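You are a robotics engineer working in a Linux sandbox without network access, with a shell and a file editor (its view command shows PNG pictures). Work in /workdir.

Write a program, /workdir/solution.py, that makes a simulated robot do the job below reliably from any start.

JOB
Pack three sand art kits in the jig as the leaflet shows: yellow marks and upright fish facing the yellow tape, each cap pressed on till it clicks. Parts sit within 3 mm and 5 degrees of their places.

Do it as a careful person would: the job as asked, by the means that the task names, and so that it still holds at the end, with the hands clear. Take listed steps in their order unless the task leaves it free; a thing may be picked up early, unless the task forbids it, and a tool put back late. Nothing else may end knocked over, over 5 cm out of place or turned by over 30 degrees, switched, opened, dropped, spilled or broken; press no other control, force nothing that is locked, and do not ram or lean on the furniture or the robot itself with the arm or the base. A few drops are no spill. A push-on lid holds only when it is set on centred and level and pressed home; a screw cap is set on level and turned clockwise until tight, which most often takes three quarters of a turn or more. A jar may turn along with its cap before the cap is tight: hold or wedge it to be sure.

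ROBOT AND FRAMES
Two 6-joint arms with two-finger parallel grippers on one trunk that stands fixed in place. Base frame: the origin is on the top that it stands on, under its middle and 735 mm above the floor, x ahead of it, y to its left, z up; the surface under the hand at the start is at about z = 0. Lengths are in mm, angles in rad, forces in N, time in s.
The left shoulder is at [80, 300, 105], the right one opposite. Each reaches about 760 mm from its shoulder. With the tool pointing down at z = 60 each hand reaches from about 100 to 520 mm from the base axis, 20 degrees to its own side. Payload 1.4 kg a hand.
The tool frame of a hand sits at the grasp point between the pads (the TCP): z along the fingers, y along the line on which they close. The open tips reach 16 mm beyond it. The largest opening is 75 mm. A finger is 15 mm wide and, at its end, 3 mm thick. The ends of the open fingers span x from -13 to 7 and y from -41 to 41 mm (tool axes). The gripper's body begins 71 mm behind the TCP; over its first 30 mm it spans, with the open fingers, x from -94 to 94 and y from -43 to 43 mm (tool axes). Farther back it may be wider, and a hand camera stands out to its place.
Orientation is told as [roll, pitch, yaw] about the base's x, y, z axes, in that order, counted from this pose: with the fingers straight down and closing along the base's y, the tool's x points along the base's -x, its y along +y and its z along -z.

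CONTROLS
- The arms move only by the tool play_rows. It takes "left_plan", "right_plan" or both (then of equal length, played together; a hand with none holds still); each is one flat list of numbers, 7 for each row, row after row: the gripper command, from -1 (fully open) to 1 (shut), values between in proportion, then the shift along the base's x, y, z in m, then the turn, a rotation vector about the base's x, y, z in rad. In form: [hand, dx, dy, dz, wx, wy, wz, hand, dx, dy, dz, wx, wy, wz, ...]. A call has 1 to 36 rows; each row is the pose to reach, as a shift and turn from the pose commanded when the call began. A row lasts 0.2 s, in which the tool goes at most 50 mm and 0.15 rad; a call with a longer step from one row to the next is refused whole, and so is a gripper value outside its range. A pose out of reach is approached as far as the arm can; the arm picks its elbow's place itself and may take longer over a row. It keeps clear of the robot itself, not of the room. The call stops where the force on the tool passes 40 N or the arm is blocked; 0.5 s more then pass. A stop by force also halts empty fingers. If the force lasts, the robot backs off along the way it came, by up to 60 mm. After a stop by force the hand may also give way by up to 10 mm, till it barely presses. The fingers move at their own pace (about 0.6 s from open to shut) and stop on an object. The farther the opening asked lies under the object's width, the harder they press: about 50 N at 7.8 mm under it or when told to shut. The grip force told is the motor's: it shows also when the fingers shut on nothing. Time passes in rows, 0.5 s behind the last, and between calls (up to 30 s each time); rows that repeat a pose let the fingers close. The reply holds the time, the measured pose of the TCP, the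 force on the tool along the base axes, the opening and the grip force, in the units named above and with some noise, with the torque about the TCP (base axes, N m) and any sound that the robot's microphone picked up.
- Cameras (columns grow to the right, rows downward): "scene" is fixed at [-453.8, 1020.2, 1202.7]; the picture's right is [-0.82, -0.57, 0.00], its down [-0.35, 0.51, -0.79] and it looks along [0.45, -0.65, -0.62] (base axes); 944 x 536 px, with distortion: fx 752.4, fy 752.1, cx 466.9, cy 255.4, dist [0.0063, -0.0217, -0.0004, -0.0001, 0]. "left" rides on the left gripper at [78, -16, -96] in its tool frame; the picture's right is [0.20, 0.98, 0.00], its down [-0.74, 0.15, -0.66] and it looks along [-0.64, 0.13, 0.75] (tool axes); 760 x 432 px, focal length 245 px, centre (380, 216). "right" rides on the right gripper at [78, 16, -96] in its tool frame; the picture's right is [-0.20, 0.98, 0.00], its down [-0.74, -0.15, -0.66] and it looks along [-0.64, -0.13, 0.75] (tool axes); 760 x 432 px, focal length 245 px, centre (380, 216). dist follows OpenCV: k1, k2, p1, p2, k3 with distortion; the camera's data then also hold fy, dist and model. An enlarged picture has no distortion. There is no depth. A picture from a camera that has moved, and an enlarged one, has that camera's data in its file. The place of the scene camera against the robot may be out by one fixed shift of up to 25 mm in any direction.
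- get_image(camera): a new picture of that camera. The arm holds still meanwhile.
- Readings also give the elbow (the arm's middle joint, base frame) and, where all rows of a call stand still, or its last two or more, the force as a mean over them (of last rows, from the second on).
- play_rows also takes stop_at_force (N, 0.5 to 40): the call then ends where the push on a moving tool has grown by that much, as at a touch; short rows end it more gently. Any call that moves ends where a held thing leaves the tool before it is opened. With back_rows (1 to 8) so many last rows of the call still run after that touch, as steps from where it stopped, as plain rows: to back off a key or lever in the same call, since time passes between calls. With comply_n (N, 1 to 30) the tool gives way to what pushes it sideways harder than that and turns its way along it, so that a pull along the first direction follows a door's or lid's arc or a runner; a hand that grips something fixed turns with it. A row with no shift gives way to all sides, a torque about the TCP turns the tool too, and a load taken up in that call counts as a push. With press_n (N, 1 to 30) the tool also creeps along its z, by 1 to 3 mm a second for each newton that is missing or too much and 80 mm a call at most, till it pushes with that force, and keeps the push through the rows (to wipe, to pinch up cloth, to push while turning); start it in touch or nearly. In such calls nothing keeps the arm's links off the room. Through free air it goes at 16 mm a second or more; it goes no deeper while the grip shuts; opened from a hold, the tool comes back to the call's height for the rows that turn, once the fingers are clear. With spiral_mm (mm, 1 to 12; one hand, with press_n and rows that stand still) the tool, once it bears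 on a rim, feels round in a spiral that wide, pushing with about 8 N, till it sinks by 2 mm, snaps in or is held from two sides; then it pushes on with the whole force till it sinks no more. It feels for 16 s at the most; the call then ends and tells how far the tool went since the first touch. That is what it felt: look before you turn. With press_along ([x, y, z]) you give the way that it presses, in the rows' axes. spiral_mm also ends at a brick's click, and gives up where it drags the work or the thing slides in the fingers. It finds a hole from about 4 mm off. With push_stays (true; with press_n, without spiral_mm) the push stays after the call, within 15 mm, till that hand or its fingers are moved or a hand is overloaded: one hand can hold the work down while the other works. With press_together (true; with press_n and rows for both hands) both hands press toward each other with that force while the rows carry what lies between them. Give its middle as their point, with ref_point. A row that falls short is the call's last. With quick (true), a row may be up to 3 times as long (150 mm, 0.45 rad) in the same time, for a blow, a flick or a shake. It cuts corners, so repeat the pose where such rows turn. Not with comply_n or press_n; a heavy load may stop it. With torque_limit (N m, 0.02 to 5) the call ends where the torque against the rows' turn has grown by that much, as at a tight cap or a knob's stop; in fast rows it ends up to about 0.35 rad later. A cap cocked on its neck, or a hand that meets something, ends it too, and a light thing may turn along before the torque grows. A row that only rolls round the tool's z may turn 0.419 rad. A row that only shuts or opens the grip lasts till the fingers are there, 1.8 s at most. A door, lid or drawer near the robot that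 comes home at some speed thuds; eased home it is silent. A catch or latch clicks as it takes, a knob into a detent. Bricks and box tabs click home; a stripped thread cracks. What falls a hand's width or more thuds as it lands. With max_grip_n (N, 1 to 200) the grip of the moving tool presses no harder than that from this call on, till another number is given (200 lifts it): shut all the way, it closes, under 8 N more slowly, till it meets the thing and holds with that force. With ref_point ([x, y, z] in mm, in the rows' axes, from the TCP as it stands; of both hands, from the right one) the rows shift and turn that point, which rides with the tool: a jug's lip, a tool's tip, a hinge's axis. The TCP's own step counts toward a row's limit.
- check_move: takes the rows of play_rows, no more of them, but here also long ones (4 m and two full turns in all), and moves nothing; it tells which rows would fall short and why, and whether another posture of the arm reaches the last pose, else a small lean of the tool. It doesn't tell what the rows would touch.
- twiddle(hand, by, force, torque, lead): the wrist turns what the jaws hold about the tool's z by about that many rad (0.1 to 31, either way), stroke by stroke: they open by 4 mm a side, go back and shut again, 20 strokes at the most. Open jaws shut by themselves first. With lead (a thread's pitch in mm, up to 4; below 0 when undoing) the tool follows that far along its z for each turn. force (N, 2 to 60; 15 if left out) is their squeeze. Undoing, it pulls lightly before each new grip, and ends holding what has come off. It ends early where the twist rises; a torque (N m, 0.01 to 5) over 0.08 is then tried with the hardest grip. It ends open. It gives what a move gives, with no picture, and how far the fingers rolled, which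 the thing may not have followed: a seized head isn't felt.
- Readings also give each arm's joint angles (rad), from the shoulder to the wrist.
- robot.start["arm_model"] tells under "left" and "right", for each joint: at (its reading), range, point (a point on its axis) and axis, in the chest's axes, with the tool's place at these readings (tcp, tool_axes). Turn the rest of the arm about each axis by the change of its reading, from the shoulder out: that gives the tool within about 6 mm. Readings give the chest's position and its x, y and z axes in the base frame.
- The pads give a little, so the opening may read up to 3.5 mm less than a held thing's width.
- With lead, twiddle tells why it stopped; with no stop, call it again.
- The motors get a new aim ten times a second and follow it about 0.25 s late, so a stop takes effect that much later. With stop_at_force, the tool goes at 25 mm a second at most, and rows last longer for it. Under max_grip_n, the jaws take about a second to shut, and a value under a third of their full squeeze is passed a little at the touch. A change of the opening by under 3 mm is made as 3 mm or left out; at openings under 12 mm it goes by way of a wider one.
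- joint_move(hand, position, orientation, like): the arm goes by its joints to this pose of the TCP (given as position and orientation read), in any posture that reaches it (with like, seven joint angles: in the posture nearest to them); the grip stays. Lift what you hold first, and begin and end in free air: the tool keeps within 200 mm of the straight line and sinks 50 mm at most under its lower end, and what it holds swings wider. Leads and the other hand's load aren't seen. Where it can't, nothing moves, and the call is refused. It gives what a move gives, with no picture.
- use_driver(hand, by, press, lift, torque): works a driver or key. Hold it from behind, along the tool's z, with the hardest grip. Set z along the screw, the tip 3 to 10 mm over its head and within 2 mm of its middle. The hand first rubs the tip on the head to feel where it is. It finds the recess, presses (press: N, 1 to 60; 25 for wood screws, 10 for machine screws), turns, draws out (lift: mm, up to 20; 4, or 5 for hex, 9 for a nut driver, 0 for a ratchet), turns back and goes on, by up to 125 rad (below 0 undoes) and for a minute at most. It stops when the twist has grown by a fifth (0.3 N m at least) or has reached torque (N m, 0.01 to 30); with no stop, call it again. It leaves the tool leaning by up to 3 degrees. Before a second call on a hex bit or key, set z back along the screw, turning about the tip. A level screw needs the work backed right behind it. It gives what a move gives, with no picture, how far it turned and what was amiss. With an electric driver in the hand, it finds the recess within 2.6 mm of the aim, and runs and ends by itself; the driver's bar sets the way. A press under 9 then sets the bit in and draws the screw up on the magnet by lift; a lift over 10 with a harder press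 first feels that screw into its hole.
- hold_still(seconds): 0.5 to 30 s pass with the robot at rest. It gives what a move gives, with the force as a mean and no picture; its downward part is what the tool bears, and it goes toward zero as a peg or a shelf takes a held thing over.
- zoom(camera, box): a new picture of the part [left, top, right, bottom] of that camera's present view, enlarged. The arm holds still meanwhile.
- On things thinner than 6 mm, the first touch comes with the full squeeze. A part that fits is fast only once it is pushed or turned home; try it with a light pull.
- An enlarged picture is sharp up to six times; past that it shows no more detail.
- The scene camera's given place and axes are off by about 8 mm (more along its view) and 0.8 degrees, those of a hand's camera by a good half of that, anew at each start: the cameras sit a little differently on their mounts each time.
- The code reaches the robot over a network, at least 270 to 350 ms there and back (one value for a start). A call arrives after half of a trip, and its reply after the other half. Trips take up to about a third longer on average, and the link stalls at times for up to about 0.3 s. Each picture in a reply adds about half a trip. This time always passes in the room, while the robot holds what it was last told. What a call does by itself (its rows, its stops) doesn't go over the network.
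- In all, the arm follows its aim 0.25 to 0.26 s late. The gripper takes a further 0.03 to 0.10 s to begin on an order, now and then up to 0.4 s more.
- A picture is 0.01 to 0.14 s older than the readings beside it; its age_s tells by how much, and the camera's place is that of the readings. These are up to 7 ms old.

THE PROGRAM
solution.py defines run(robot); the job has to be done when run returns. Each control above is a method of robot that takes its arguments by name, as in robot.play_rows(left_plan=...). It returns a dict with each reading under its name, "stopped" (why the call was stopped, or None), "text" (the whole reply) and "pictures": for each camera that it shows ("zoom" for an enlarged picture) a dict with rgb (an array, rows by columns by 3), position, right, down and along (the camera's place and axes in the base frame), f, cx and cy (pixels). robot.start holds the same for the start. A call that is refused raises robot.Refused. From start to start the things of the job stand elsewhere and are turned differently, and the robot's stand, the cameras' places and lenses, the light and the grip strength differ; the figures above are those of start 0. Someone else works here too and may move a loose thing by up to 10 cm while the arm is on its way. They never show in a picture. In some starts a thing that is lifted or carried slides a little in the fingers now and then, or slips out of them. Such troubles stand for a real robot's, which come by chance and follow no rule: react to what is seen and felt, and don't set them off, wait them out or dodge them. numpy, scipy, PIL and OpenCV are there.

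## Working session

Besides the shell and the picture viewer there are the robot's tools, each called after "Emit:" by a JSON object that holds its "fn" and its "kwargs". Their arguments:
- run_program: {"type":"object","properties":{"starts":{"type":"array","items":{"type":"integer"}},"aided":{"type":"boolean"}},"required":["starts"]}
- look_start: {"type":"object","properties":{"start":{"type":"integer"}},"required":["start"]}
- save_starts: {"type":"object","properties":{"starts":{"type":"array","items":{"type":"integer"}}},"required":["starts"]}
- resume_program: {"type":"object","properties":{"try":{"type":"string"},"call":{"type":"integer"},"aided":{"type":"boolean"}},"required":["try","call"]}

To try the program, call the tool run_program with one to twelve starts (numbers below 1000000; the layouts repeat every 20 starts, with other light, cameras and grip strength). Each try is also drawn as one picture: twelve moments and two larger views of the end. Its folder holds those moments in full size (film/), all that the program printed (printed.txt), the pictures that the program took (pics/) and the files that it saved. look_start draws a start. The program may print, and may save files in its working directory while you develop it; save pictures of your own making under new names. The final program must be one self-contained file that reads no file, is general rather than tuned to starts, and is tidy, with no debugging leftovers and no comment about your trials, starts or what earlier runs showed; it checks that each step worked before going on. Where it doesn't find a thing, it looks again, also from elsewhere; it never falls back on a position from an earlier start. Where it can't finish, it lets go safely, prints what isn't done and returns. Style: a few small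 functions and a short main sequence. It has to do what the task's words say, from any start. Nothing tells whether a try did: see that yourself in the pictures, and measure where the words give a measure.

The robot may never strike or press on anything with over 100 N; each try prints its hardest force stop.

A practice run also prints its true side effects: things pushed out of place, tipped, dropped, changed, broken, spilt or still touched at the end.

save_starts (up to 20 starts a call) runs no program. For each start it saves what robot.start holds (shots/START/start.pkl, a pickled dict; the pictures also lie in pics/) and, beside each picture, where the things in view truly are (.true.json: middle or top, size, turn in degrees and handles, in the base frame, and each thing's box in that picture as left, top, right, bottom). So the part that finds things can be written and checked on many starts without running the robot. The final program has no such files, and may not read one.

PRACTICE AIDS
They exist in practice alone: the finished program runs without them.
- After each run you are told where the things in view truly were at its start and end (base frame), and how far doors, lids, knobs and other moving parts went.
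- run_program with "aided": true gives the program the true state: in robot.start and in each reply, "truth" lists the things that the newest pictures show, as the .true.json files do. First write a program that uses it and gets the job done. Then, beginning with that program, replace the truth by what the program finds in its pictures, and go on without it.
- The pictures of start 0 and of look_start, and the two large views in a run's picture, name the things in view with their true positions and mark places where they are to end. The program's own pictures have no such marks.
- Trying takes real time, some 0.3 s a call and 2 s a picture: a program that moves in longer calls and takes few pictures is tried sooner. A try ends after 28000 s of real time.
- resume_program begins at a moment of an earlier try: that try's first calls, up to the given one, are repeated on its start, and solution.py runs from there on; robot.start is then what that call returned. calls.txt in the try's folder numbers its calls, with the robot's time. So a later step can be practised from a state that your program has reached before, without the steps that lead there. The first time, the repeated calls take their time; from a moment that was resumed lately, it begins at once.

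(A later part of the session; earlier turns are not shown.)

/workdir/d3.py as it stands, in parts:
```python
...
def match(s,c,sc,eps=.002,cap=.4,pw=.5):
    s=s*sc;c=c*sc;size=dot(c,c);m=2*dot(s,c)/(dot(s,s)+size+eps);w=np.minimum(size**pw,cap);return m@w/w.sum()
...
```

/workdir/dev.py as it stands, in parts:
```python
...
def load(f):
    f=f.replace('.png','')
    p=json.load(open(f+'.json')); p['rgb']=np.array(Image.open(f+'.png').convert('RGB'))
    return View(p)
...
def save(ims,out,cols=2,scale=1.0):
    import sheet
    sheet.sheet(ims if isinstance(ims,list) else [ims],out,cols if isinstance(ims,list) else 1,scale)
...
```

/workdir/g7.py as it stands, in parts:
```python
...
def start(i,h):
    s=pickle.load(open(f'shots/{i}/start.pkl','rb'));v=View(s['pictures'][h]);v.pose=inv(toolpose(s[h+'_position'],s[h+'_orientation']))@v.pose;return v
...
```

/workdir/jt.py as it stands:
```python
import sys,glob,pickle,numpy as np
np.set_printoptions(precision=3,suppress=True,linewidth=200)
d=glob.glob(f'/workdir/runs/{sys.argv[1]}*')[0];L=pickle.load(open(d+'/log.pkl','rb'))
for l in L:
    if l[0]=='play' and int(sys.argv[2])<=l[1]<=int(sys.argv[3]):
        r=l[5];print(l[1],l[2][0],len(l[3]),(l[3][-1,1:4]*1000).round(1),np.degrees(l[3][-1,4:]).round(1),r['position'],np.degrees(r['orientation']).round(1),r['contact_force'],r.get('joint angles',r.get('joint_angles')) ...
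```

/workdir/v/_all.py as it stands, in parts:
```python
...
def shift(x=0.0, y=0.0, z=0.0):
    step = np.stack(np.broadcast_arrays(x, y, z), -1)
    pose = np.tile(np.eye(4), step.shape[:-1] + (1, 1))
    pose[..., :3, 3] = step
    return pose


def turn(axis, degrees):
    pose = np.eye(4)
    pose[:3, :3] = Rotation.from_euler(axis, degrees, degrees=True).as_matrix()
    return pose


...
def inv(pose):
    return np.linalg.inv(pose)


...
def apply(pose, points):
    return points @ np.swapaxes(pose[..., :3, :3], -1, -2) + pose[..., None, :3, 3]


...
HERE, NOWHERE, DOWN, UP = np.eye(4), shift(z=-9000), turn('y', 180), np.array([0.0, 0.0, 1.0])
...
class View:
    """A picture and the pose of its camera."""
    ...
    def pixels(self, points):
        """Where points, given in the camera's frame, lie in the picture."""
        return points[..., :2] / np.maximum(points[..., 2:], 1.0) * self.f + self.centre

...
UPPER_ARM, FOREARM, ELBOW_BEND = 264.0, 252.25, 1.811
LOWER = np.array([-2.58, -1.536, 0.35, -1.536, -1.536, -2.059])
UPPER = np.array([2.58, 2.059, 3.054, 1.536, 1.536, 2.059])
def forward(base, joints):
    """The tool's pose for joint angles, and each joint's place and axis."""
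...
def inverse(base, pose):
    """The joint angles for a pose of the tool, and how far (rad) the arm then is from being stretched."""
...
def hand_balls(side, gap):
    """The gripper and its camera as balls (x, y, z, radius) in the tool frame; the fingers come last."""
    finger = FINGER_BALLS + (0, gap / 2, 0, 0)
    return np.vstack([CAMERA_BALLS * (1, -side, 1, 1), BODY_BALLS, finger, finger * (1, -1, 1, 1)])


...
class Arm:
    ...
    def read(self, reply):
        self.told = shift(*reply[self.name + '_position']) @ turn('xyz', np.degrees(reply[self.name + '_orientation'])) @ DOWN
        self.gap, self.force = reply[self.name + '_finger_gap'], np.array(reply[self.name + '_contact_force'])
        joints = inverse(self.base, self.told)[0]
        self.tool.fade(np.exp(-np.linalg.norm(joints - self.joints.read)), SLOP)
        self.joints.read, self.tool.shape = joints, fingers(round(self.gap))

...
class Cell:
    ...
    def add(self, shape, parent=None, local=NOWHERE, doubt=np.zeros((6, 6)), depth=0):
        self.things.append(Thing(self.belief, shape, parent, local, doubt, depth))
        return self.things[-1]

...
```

```bash
cd /workdir; export OMP_NUM_THREADS=1 OPENBLAS_NUM_THREADS=1; cat > gd.py <<'E'
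from dev import *
import sys
names=['cam','slab','rear','fing','tip','wrist','fore','upper']
def groups(side,j,gap):
    base=np.array([60,300*side,105.]);T,pl,_=forward(base,j);b=hand_balls(side,gap);P=np.c_[apply(T,b[:,:3]),b[:,3]]
    f=P[19:];z=b[19:,2]
    seg=lambda a,c,n,r:np.c_[np.linspace(a,c,n),np.full(n,r)]
    return [P[:4],P[4:16],P[16:19],f[z<-15],f[z>=-15],seg(pl[3],pl[5],6,38),seg(pl[2],pl[3],10,38),seg(pl[1],pl[2],10,38)]
def table(A,B):
    M=np.array([[(np.linalg.norm(a[:,None,:3]-b[:,:3],axis=2)-a[:,3:]-b[:,3]).min() for b in B] for a in A]);return np.minimum(M,M.T)
free=[];blk=[]
for d in sorted(sum([glob.glob(f'/workdir/runs/{a}*') for a in sys.argv[1:]],[])):
    if not os.path.exists(d+'/log.pkl'): continue
    L=pickle.load(open(d+'/log.pkl','rb'));S={}
    for l in L:
        if l[0]!='play': continue
        _,n,h,pl,o,r,st=l;side=1 if h=='left' else -1;base=np.array([60,300*side,105.]);p=np.array(r['position'])
        T=shift(*p)@turn('xyz',np.degrees(r['orientation']))@DOWN;j=inverse(base,T)[0]
        old=S.get(h);S[h]=(side,j,r['finger_gap'],p,r['contact_force']);oth=S.get('left' if h=='right' else 'right')
        if not old or not oth: continue
        M=table(groups(*S[h][:3]),groups(*oth[:3]));free.append(M)
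        want=np.linalg.norm(pl[-1,1:4])*1000
        if want>11 and np.linalg.norm(p-old[3])<.35*want and np.linalg.norm(r['contact_force'])<2.6 and np.linalg.norm(old[4])<2.9 and np.minimum(j-LOWER,UPPER-j).min()>.03: blk.append((d[14:],n,M))
F=np.min(free,0);print(names);print(F.round().astype(int))
seen=set()
for d,n,M in blk:
    if (d,n//40) in seen: continue
    seen.add((d,n//40));X=np.triu(M-F+1e-3)+np.tril(np.full((8,8),999),-1);o=np.argsort(X.ravel())[:3]
    print(d,n,*[f'{names[k//8]}-{names[k%8]} {M.ravel()[k]:.0f}(+{X.ravel()[k]:.0f})' for k in o])
E
python gd.py 01 008 009
```

```text
['cam', 'slab', 'rear', 'fing', 'tip', 'wrist', 'fore', 'upper']
[[ 69  43  54  16   2  49  55  90]
 [ 43  31  48  17   8  38  39  81]
 [ 54  48  83  29  20  76  76  93]
 [ 16  17  29   4   4  28  31  73]
 [  2   8  20   4   5  17  28  73]
 [ 49  38  76  28  17  77  71  89]
 [ 55  39  76  31  28  71  72  97]
 [ 90  81  93  73  73  89  97 307]]
012_start10 136 upper-upper 505(+197) slab-upper 342(+261) fing-upper 345(+272)
012_start30 136 upper-upper 505(+197) slab-upper 344(+264) rear-upper 368(+275)
017_start0 69 cam-slab 46(+3) cam-wrist 57(+8) cam-rear 62(+8)
017_start2 176 rear-wrist 100(+24) wrist-wrist 102(+24) slab-fore 64(+25)
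017_start2 274 rear-rear 85(+2) slab-rear 51(+4) rear-wrist 83(+7)
017_start2 283 rear-rear 85(+2) slab-rear 50(+3) rear-wrist 83(+6)
017_start2 439 fing-fore 61(+30) rear-fore 107(+31) rear-wrist 107(+31)
017_start2 440 fing-fore 61(+30) rear-fore 107(+31) rear-wrist 107(+31)
017_start2 482 fing-fore 60(+29) fing-wrist 60(+32) rear-wrist 109(+32)
017_start2 534 rear-rear 101(+18) fing-wrist 47(+19) rear-fing 49(+20)
017_start2 659 fing-wrist 45(+17) rear-fore 95(+19) rear-wrist 95(+19)
017_start3 202 tip-fore 51(+22) fing-fore 53(+23) fing-wrist 53(+25)
017_start3 890 rear-wrist 105(+28) rear-rear 111(+28) slab-rear 78(+30)
017_start4 68 fing-fore 45(+14) fing-wrist 45(+17) rear-wrist 98(+22)
017_start4 145 fing-fore 54(+23) fing-wrist 54(+26) rear-wrist 108(+31)
017_start4 538 fing-fore 43(+12) slab-fore 52(+13) rear-fore 90(+13)
017_start6 130 fing-fore 43(+12) slab-fore 53(+14) fing-wrist 43(+15)
017_start6 515 tip-wrist 38(+21) rear-tip 41(+22) slab-tip 36(+27)
017_start6 734 slab-wrist 38(+0) slab-fore 39(+0) rear-wrist 76(+0)
017_start8 241 cam-rear 57(+4) cam-wrist 53(+4) cam-slab 65(+21)
017_start8 288 cam-rear 58(+4) cam-wrist 54(+5) cam-slab 66(+22)
017_start8 578 fing-wrist 28(+0) rear-fing 29(+0) slab-tip 10(+1)
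017_start8 603 tip-wrist 17(+0) rear-tip 20(+0) slab-tip 14(+6)
```

```bash
cd /workdir; export OMP_NUM_THREADS=1 OPENBLAS_NUM_THREADS=1; python jt.py 017_start0 66 69; python jt.py 017_start2 173 176; python jt.py 017_start3 199 202; python jt.py 017_start4 65 68; python jt.py 017_start3 608 610; python jt.py 017_start8 320 323
```

```text
66 l 23 [-34.7 -41.8 -33.8] [  8.4  -8.8 -89.3] [245.5, 10.7, 157.0] [ -0.6  -4.7 -88.4] [1.2, -1.6, 0.6] [1.038, 0.382, 0.0, 1.227, 1.464, 1.522, -0.503]
68 r 13 [ -68.4  157.  -353.4] [42.9 51.1 15.3] [312.3, -148.1, 303.0] [ 62.3 -40.2 -52.8] [1.0, 0.9, 2.1] [0.545, -0.696, 0.0, 2.058, 0.581, 1.777, 0.888]
69 r 13 [-132.3   48.5 -132.2] [28.8 14.6 10.9] [312.2, -148.3, 302.0] [ 62.2 -40.2 -52.7] [0.4, -0.3, 1.4] [0.545, -0.698, 0.0, 2.059, 0.581, 1.778, 0.888]
173 r 14 [-83.8 149.8  81.1] [  5.8   2.6 -81.1] [178.8, 22.2, 213.1] [  5.9 -17.1   5.9] [0.1, -2.1, -2.5] [1.211, 0.206, 0.0, 1.229, 1.478, 1.789, 1.068]
175 l 17 [-128.  -187.8 -293.7] [ 78.5  23.5 -36.2] [291.5, 134.8, 407.2] [  65.3  -44.5 -102.8] [1.4, -1.4, 0.5] [0.916, -0.503, 0.0, 1.548, 0.852, 1.934, -0.627]
176 l 16 [-106.7    6.  -101.9] [ 48.8 -32.4 -50.8] [291.2, 134.3, 407.1] [  65.3  -44.5 -102.9] [1.7, -0.1, 1.1] [0.918, -0.503, 0.0, 1.548, 0.85, 1.934, -0.628]
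200 l 19 [189.  314.7 461.5] [ -33.9 -101.2   25.3] [193.6, -8.6, 151.2] [  1.1  -4.8 -36. ] [1.7, -4.1, 1.7] [1.127, 0.349, 0.0, 1.299, 1.429, 1.628, 0.499]
201 r 1 [0. 0. 0.] [0. 0. 0.] [245.7, -129.8, 384.4] [ 25.6 -68.1   5.9] [0.4, 0.5, 1.1] [0.883, -0.602, 0.0, 1.593, 0.939, 1.855, 0.278]
202 r 20 [  52.1 -247.9 -215.6] [ 35.7  73.4 -95.8] [246.1, -130.4, 380.6] [ 25.3 -67.4   5.9] [-0.5, 0.1, -2.5] [0.874, -0.602, 0.0, 1.6, 0.944, 1.85, 0.283]
65 l 9 [ -43.  -162.7   24. ] [-0.8 -1.6 57.4] [174.3, -22.6, 171.5] [  1.6  -7.6 -32.2] [-0.4, 4.5, -3.5] [1.203, 0.353, 0.0, 1.204, 1.494, 1.672, 0.639]
67 r 17 [-175.5  169.3 -355.3] [-87.9   3.4  44.5] [258.7, -150.5, 413.9] [-79.5 -48.9 118.1] [1.6, -0.9, 0.5] [0.984, -0.747, 0.0, 1.778, 0.668, 1.922, -0.665]
68 r 17 [-101.4   61.9 -111.7] [-37.4 -36.   31.6] [258.6, -150.6, 413.9] [-79.5 -48.9 118.2] [0.1, 0.4, 1.0] [0.984, -0.749, 0.0, 1.778, 0.668, 1.922, -0.663]
608 l 19 [ -15.1 -332.9  109. ] [  -3.5    5.7 -123.6] [266.3, -71.7, 188.4] [  2.4 -19.4 -36.8] [1.8, -3.3, 2.0] [1.093, 0.583, 0.0, 0.799, 1.471, 1.754, 0.431]
610 r 19 [-168.9  102.7 -373.4] [-86.5  34.3  36.4] [278.2, -181.3, 410.5] [-60.2 -60.7  90. ] [0.9, 0.2, 0.8] [0.745, -0.635, 0.0, 1.592, 0.869, 1.845, -0.382]
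320 r 21 [ -87.9  136.  -409.3] [-111.2   52.8   64.3] [276.4, -164.5, 229.0] [-13.   -1.5 122.2] [0.4, 0.3, 1.6] [0.74, -0.18, 0.0, 1.585, 1.508, 1.587, -1.393]
322 l 15 [  80.  -247.4 -237.2] [-43.6  75.1 -51.6] [434.5, 56.0, 401.4] [-68.7 -20.3  21. ] [-4.6, 1.0, -4.0] [0.267, 0.223, 0.0, 0.974, 0.855, 0.827, 0.853]
323 l 15 [ -67.5 -144.2 -113.2] [ -5.9 100.4 -14.5] [367.1, -89.0, 289.8] [-35.1  77.4  25.3] [2.9, -0.5, 0.6] [0.55, 0.74, 0.0, 0.878, 1.285, 0.185, 1.686]
```

```bash
cd /workdir; export OMP_NUM_THREADS=1 OPENBLAS_NUM_THREADS=1; cat > g10.py <<'E'
from dev import *
ims=[]
for s in (0,5):
    st=pickle.load(open(f'/workdir/shots/{s}/start.pkl','rb'));v=View(st['pictures']['scene']);k=3
    im=cv2.resize(v.rgb.astype(np.uint8),None,fx=k,fy=k,interpolation=cv2.INTER_CUBIC);pts=[]
    for h,side in (('left',1),('right',-1)):
        base=np.array([60,300*side,105.]);T=shift(*st[h+'_position'])@turn('xyz',np.degrees(st[h+'_orientation']))@DOWN
        j=inverse(base,T)[0];_,pl,ax=forward(base,j)
        px=(v.pixels(apply(inv(v.pose),pl))+.5)*k;pts.append(px)
        cv2.polylines(im,[px.astype(np.int32)],False,(255,0,0),2)
        for p,q in zip(px,apply(inv(v.pose),pl)): cv2.circle(im,tuple(p.astype(int)),int(38*v.f/q[2]*k),(0,255,0),1)
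    p=np.vstack(pts[:1]);a=(p.min(0)-150).astype(int).clip(0);ims.append(im[a[1]:a[1]+760,a[0]:a[0]+760])
    if s==0:
        p=pts[1];a=(p.min(0)-150).astype(int).clip(0);ims.append(im[a[1]:a[1]+760,a[0]:a[0]+760])
ims=[np.pad(i,((0,760-i.shape[0]),(0,760-i.shape[1]),(0,0))) for i in ims[:2]]
Image.fromarray(np.hstack(ims)).save('v/a.png')
E
python g10.py
```

```text
(no output)
```

View /workdir/v/a.png

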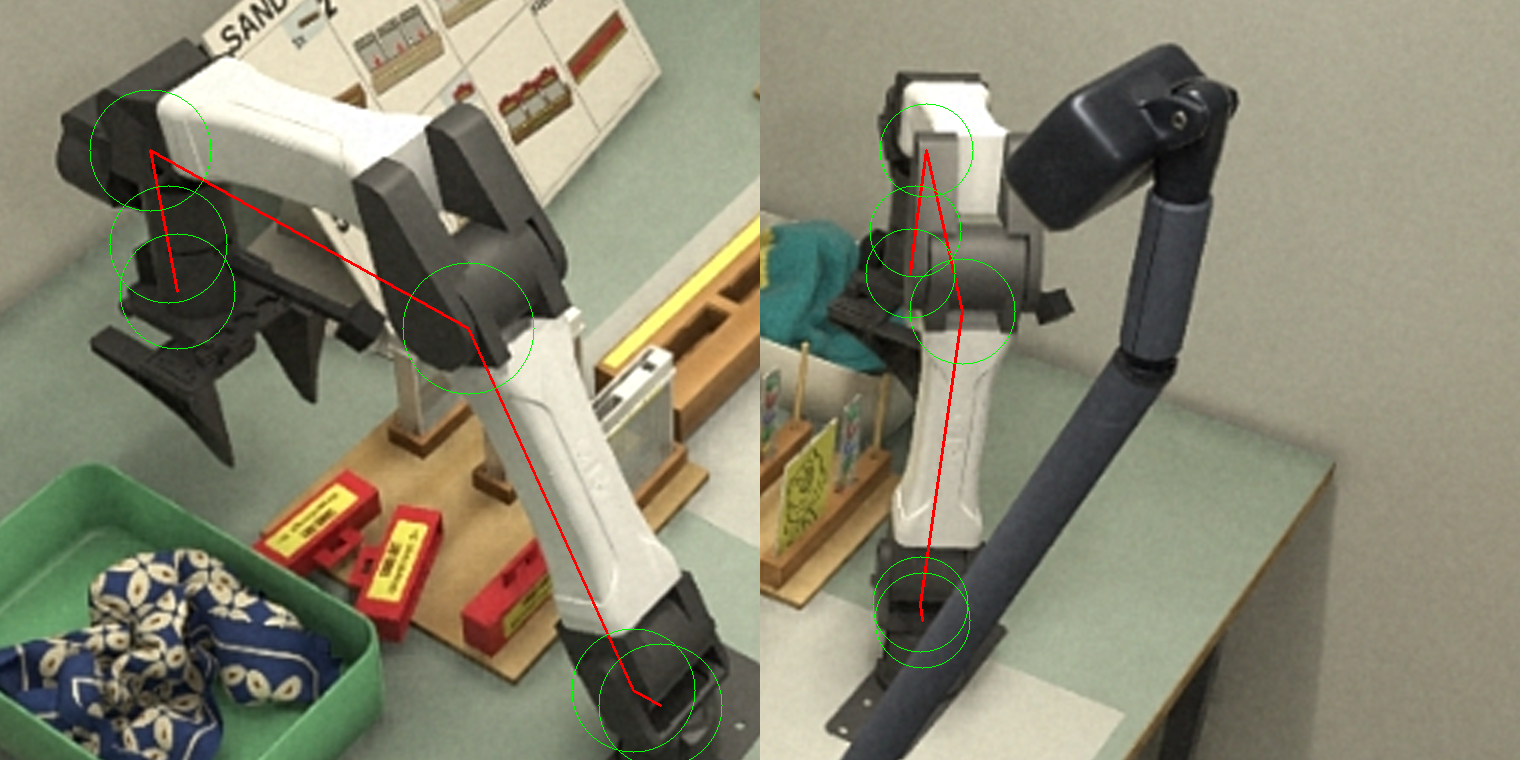

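```bash
cd /workdir; export OMP_NUM_THREADS=1 OPENBLAS_NUM_THREADS=1; python - <<'E'
s=open('gd.py').read()
s=s.replace("T,pl,_=forward(base,j);b","T,pl,ax=forward(base,j);u=(pl[3]-pl[2])/FOREARM;n=np.cross(u,ax[1]);crank=pl[2]+n*58+u*15;b")
s=s.replace("seg(pl[3],pl[5],6,38),seg(pl[2],pl[3],10,38),seg(pl[1],pl[2],10,38)]","np.vstack([seg(pl[3],pl[4],4,38),seg(pl[4],pl[5],3,38)]),np.vstack([seg(crank,pl[3],10,38),seg(pl[2],crank,4,45)]),seg(pl[1],pl[2],10,38),seg(pl[3]-45*ax[4],pl[4]-45*ax[4],4,35)]")
s=s.replace("'upper']","'upper','motor']").replace("(8,8)","(9,9)").replace("k//8","k//9").replace("k%8","k%9")
s=s.replace("free=[];","T,pl,ax=forward(np.zeros(3),np.array([0,.44,1.3,1.4,0,0]));print(pl,ax[4],np.cross((pl[3]-pl[2])/FOREARM,ax[1]));free=[];")
open('gd.py','w').write(s)
E
python gd.py 01 008 009
```

```text
[[  0.     0.     0.  ]
 [ 20.     0.     0.  ]
 [132.45   0.   238.85]
 [384.06   0.   256.75]
 [384.18   0.   182.75]
 [384.24   0.   142.75]] [ 1. -0.  0.] [-0.07  0.    1.  ]
['cam', 'slab', 'rear', 'fing', 'tip', 'wrist', 'fore', 'upper', 'motor']
[[ 69  43  54  16   2  49  55  90  81]
 [ 43  31  48  17   8  38  39  81  71]
 [ 54  48  83  29  20  76  76  93 104]
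 [ 16  17  29   4   4  28  31  73  49]
 [  2   8  20   4   5  17  28  73  45]
 [ 49  38  76  28  17  77  72  89 109]
 [ 55  39  76  31  28  72  72  97 111]
 [ 90  81  93  73  73  89  97 307 136]
 [ 81  71 104  49  45 109 111 136 135]]
012_start10 136 upper-upper 505(+197) slab-upper 342(+261) upper-motor 407(+271)
012_start30 136 upper-upper 505(+197) slab-upper 344(+264) upper-motor 408(+272)
017_start0 69 cam-slab 46(+3) cam-wrist 57(+8) cam-rear 62(+8)
017_start2 176 wrist-motor 130(+21) rear-wrist 100(+23) wrist-wrist 101(+24)
017_start2 274 rear-rear 85(+2) slab-rear 51(+4) rear-wrist 81(+5)
017_start2 283 rear-rear 85(+2) slab-rear 50(+3) rear-wrist 81(+5)
017_start2 439 fing-fore 61(+30) rear-fore 107(+31) rear-wrist 107(+31)
017_start2 440 fing-fore 61(+30) rear-fore 107(+31) rear-wrist 107(+31)
017_start2 482 fing-fore 60(+29) fing-wrist 60(+32) rear-fore 109(+32)
017_start2 534 fing-wrist 44(+16) rear-rear 101(+18) rear-fing 49(+20)
017_start2 659 fing-wrist 43(+15) slab-motor 87(+16) rear-fore 95(+19)
017_start3 202 tip-fore 51(+22) fing-fore 53(+23) fing-wrist 53(+25)
017_start3 890 rear-rear 111(+28) slab-rear 78(+30) rear-wrist 107(+30)
017_start4 68 fing-fore 45(+14) fing-wrist 45(+17) rear-fore 98(+22)
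017_start4 145 fing-fore 54(+23) fing-wrist 54(+26) fore-motor 137(+26)
017_start4 538 fing-fore 43(+12) slab-fore 52(+13) slab-wrist 52(+13)
017_start6 130 fing-fore 43(+12) slab-fore 53(+14) slab-wrist 53(+15)
017_start6 515 tip-wrist 38(+21) rear-tip 41(+22) slab-tip 36(+27)
017_start6 734 slab-fore 39(+0) slab-wrist 38(+0) rear-fore 76(+0)
017_start8 241 cam-rear 57(+4) cam-wrist 53(+4) cam-motor 101(+20)
017_start8 288 cam-rear 58(+4) cam-wrist 54(+5) cam-motor 101(+20)
017_start8 578 rear-fing 29(+0) fing-wrist 28(+0) slab-tip 10(+1)
017_start8 603 tip-wrist 17(+0) rear-tip 20(+0) slab-tip 14(+6)
```

```bash
cd /workdir; export OMP_NUM_THREADS=1 OPENBLAS_NUM_THREADS=1; python - <<'E'
s=open('gd.py').read()
s=s.replace("blk.append((d[14:],n,M))","blk.append((d[14:],n,M,S[h],oth))")
s=s[:s.index('F=np.min')]+'''
seen=set()
for d,n,M,a,b in blk:
    if (d,n//40) in seen or M[3:5,5:7].min()>70: continue
    seen.add((d,n//40));o=[]
    for x,y,w in ((a,b,'mover fingers'),(b,a,'mover wrist')):
        G=np.vstack(groups(*x[:3])[:5]);T,pl,ax=forward(np.array([60,300*y[0],105.]),y[1]);k=(np.linalg.norm(G[:,:3]-pl[3],axis=1)-G[:,3]).argmin()
        q=G[k,:3]-pl[3];u=(pl[3]-pl[2])/FOREARM;lk=(pl[4]-pl[3])/74
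        o.append((np.linalg.norm(q)-G[k,3],w,k,x[2],np.array([q@ax[4],q@ax[1],-q@lk]).round(),np.array([q@u,q@ax[1],q@np.cross(u,ax[1])]).round()))
    print(d,n,*min(o,key=lambda t:t[0]))
'''
open('gd2.py','w').write(s)
E
python gd2.py 017 | tail -16
```

```text
017_start2 283 129.52138810699608 mover wrist 28 47.0 [  80.   29. -115.] [100.  29. -98.]
017_start2 439 98.81084246908911 mover wrist 41 47.0 [98. 49. 24.] [98. 49. 19.]
017_start2 440 98.79587527643915 mover wrist 41 47.0 [98. 49. 23.] [99. 49. 19.]
017_start2 482 98.20730060436482 mover wrist 41 47.0 [103.  42.   6.] [103.  42.  -3.]
017_start2 534 95.83463045729029 mover fingers 28 47.0 [ 43.  96. -27.] [ 40.  96. -33.]
017_start2 659 92.51720066996498 mover fingers 32 47.0 [ 58.  66. -46.] [ 56.  66. -48.]
017_start3 202 88.52058714657076 mover fingers 45 30.2 [ 90.  -4. -18.] [ 87.  -4. -27.]
017_start3 890 113.38786056089802 mover fingers 41 38.5 [116.  41. -30.] [112.  41.  41.]
017_start4 68 82.98404071656375 mover fingers 28 75.0 [ 66. -62.  31.] [ 70. -62.  20.]
017_start4 145 91.78309141257208 mover fingers 25 75.0 [ 78. -67.   0.] [ 78. -67.  -0.]
017_start4 538 80.7384644693207 mover fingers 28 34.2 [ 79. -49.   8.] [ 80. -49.   0.]
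017_start6 130 81.17975273565843 mover wrist 28 47.1 [91. 23. -3.] [ 90.  23. -14.]
017_start6 515 141.9420269987271 mover fingers 57 46.6 [  78.    3. -122.] [  78.    3. -122.]
017_start6 734 74.38693479872317 mover fingers 28 37.6 [ 78.  33. -23.] [ 74.  33. -32.]
017_start8 578 135.08999507227057 mover wrist 41 46.8 [  96.   29. -109.] [  87.   29. -117.]
017_start8 603 124.43282980075176 mover fingers 35 46.8 [ 89.  44. -88.] [  74.   44. -101.]
```

```bash
cd /workdir; export OMP_NUM_THREADS=1 OPENBLAS_NUM_THREADS=1; python - <<'E'
import glob,re,numpy as np,collections
R=collections.defaultdict(list)
for d in sorted(glob.glob('/workdir/runs/017*')):
    L=open(d+'/log.txt').read().split('\n');put=False
    for i,l in enumerate(L):
        if l.startswith('>>'): put=l.startswith('>> put')
        if put and 'max_grip_n' in l:
            F=[re.match(r'\s+fit\[(\d+)\] (\w+) merit (\S+) n (\d+) sh \S+ step \[(.*?)\]',x) for x in L[i+1:i+6]];F=[m for m in F if m]
            if F: R[F[0][2]].append('/'.join(f"{float(m[3])*10:.0f}:{float(m[5].split()[2]):.0f}" for m in F))
            put=False
for k,v in R.items(): print(k,' '.join(v))
E
cat mockall.sh; sed -n 1,200p mock.py | cut -c1-220
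```

```text
CASE 0:0/0:0 7:0 6:0/6:-8 8:0 7:1 6:-0/6:-0 6:-0/6:-0 6:-0/6:-0 8:0 6:0/6:0 0:0/0:0 0:0/0:0 8:0 0:0/0:0 7:-0 8:-0 8:0 8:1 0:0/0:0 8:0 9:0 8:0 8:-0
BOARD 8:1 9:0 8:1 0:0/0:0 8:0 8:1 8:1 8:0 8:1 4:1/1:-4 5:0/6:9 8:1 8:1 8:1 8:1 9:2 8:0 8:0 7:0/9:-14 6:0/0:-51 8:1
STRIP 8:0 0:0/0:0 0:0/0:0 8:0 8:0 4:0/1:-1 4:-0/4:-3 8:1 8:0 0:-0/-0:-4 0:0/0:3 0:-1/0:-1 8:1 8:0 8:2 8:-0 6:0/7:-1 8:1 4:0/0:-30 0:0/4:8
STICK 0:-0/0:-0 0:-0/0:-3 6:-0/5:-0 0:0/0:0 8:0 6:-0/7:0 8:0 8:0 8:0 0:-0/0:-2 0:-0/0:-1 8:0 8:-0 0:0/0:0 7:-0 7:0 7:0 7:0/7:-0
CAP 9:0 3:3/8:3 9:0 9:0 10:-0 9:-1 9:-0 0:-0/0:-0 9:-0 9:1 9:-0 9:0 9:1
export OMP_NUM_THREADS=1 OPENBLAS_NUM_THREADS=1; cd /workdir; (python mock.py 0 1 2 3 4 5 6 7 8 9 > v/mock1.txt 2>&1 & python mock.py 10 11 12 13 14 15 16 17 18 19 > v/mock2.txt 2>&1; wait); cat v/mock1.txt v/mock2.txt | grep -v "^  File\|^    \|^cpu\|^Setback" | sed 's/Traceback.*/TB/' | paste -sd' ' | sed 's/ \([0-9]*:\)/\n\1/g; s/  */ /g' | cut -c1-200
"""kinematic mock with oracle vision: checks the logic only"""
import sys,os,glob,json,pickle,time
os.makedirs('/workdir/v/mock',exist_ok=True);sys.path.insert(0,'/workdir')
from kin import layout
os.chdir('/workdir/v/mock')
def play(i):
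    G={};src=''.join(open(f).read() for f in sorted(glob.glob('/workdir/src/[a-z]_*.py')))+open('/workdir/devtail.py').read().replace("'log.txt'",f"'log{i}.txt'")
    open('all.py','w').write(src);exec(compile(src,'all.py','exec'),G);globals().update({k:v for k,v in G.items() if k not in('run','time','sys')})
    L=layout(i);J=shift(*L['jig'][0]['centre'][:2])@turn('z',L['jig'][0]['yaw'])
    R=shift(L['strip'][1]['centre'][0],L['strip'][1]['centre'][1]+33)@turn('z',-90)
    c=L['case'][1];T=shift(*c['centre'][:2])@turn('z',c['yaw'])@shift(-58)
    caps=[shift(*c['centre'])@turn('z',c['yaw'])@turn('x',c['tilt'])@shift(z=-24) for c in L['cap']]
    true={id(JIG):[J],id(RACK):[R],id(TRAY):[T],id(CAP):caps}
    class Robot:
        Refused=RuntimeError
        def __init__(s):
            s.start=pickle.load(open(f'/workdir/shots/{i}/start.pkl','rb'));s.st={k:v for k,v in s.start.items() if k!='pictures'};s.worst=99;s.pics=0
        def play_rows(s,left_plan=None,right_plan=None,**o):
            h='left' if left_plan else 'right';P=np.reshape(left_plan or right_plan,(-1,7));assert len(P)<=36
            arm=STATE['cell'].arms[h=='right'];Rs=Rotation.from_rotvec(np.vstack([[0,0,0],P[:,4:]]))
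            assert (Rs[1:]*Rs[:-1].inv()).magnitude().max()<.15 and np.linalg.norm(np.diff(np.vstack([[0,0,0],P[:,1:4]]),axis=0),axis=1).max()<.05
            Ts=np.tile(arm.told,(len(P),1,1));Ts[:,:3,3]+=P[:,1:4]*1000;Ts[:,:3,:3]=Rs[1:].as_matrix()@arm.told[:3,:3]
            q,sl=inverse(arm.base,Ts);m=np.minimum(np.minimum(q-LOWER,UPPER-q).min(1),sl).min()
            if m<0: say('   MOCK limit',m);print('limit',round(m,3),end=' ')
            s.st[h+'_position']=Ts[-1,:3,3];s.st[h+'_orientation']=Rotation.from_matrix((Ts[-1]@DOWN)[:3,:3]).as_euler('xyz')
            gap=(1-P[-1,0])*37.5
            if gap<1:
                f=sys._getframe()
                while f and f.f_code.co_name!='take': f=f.f_back
                gap=f.f_locals['width']-1 if f and f.f_locals['arm'] is arm else s.st[h+'_finger_gap']
            s.st[h+'_finger_gap']=gap;s.st['time']+=.2*len(P)+.85
            return dict(s.st,heard='snap' if sys._getframe(4).f_code.co_name=='click' else None)
        def get_image(s,camera): s.pics+=1;return {'pictures':{camera:dict(s.start['pictures'][camera])}}
        def zoom(s,camera,box): s.pics+=1;assert min(box)>=0 and camera=='scene' or box[2]<=760 and box[3]<=432;return {'pictures':{'zoom':dict(s.start['pictures'][camera])}}
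    def ofit(views,shape,riders,guess,others,doubt,tries):
        return Fit(.8,200,1,guess,np.diag([4]*3+[1e4]*3),np.zeros(6))
    def ofind(s,view,thing,rests,area,least):
        if not hasattr(thing,'mock'): thing.mock=true[id(thing.shape)].pop(0)
        thing.put(None,thing.mock,spread(HERE,1,.1));return True
    if not os.environ.get('REAL'): G['fit']=ofit;Cell.find=ofind
    r=Robot();print(i,end=': ');G['run'](r)
    t=open(f'log{i}.txt').read();print('   t=%.0f pics %d handovers %d setbacks'%(r.st['time'],r.pics,t.count('>> hand_over')),[l[11:] for l in t.split('\n') if l.startswith('!!')],'done',sum(bool(x.seat) for x in STATE[
for i in map(int,sys.argv[1:]): play(i)
```

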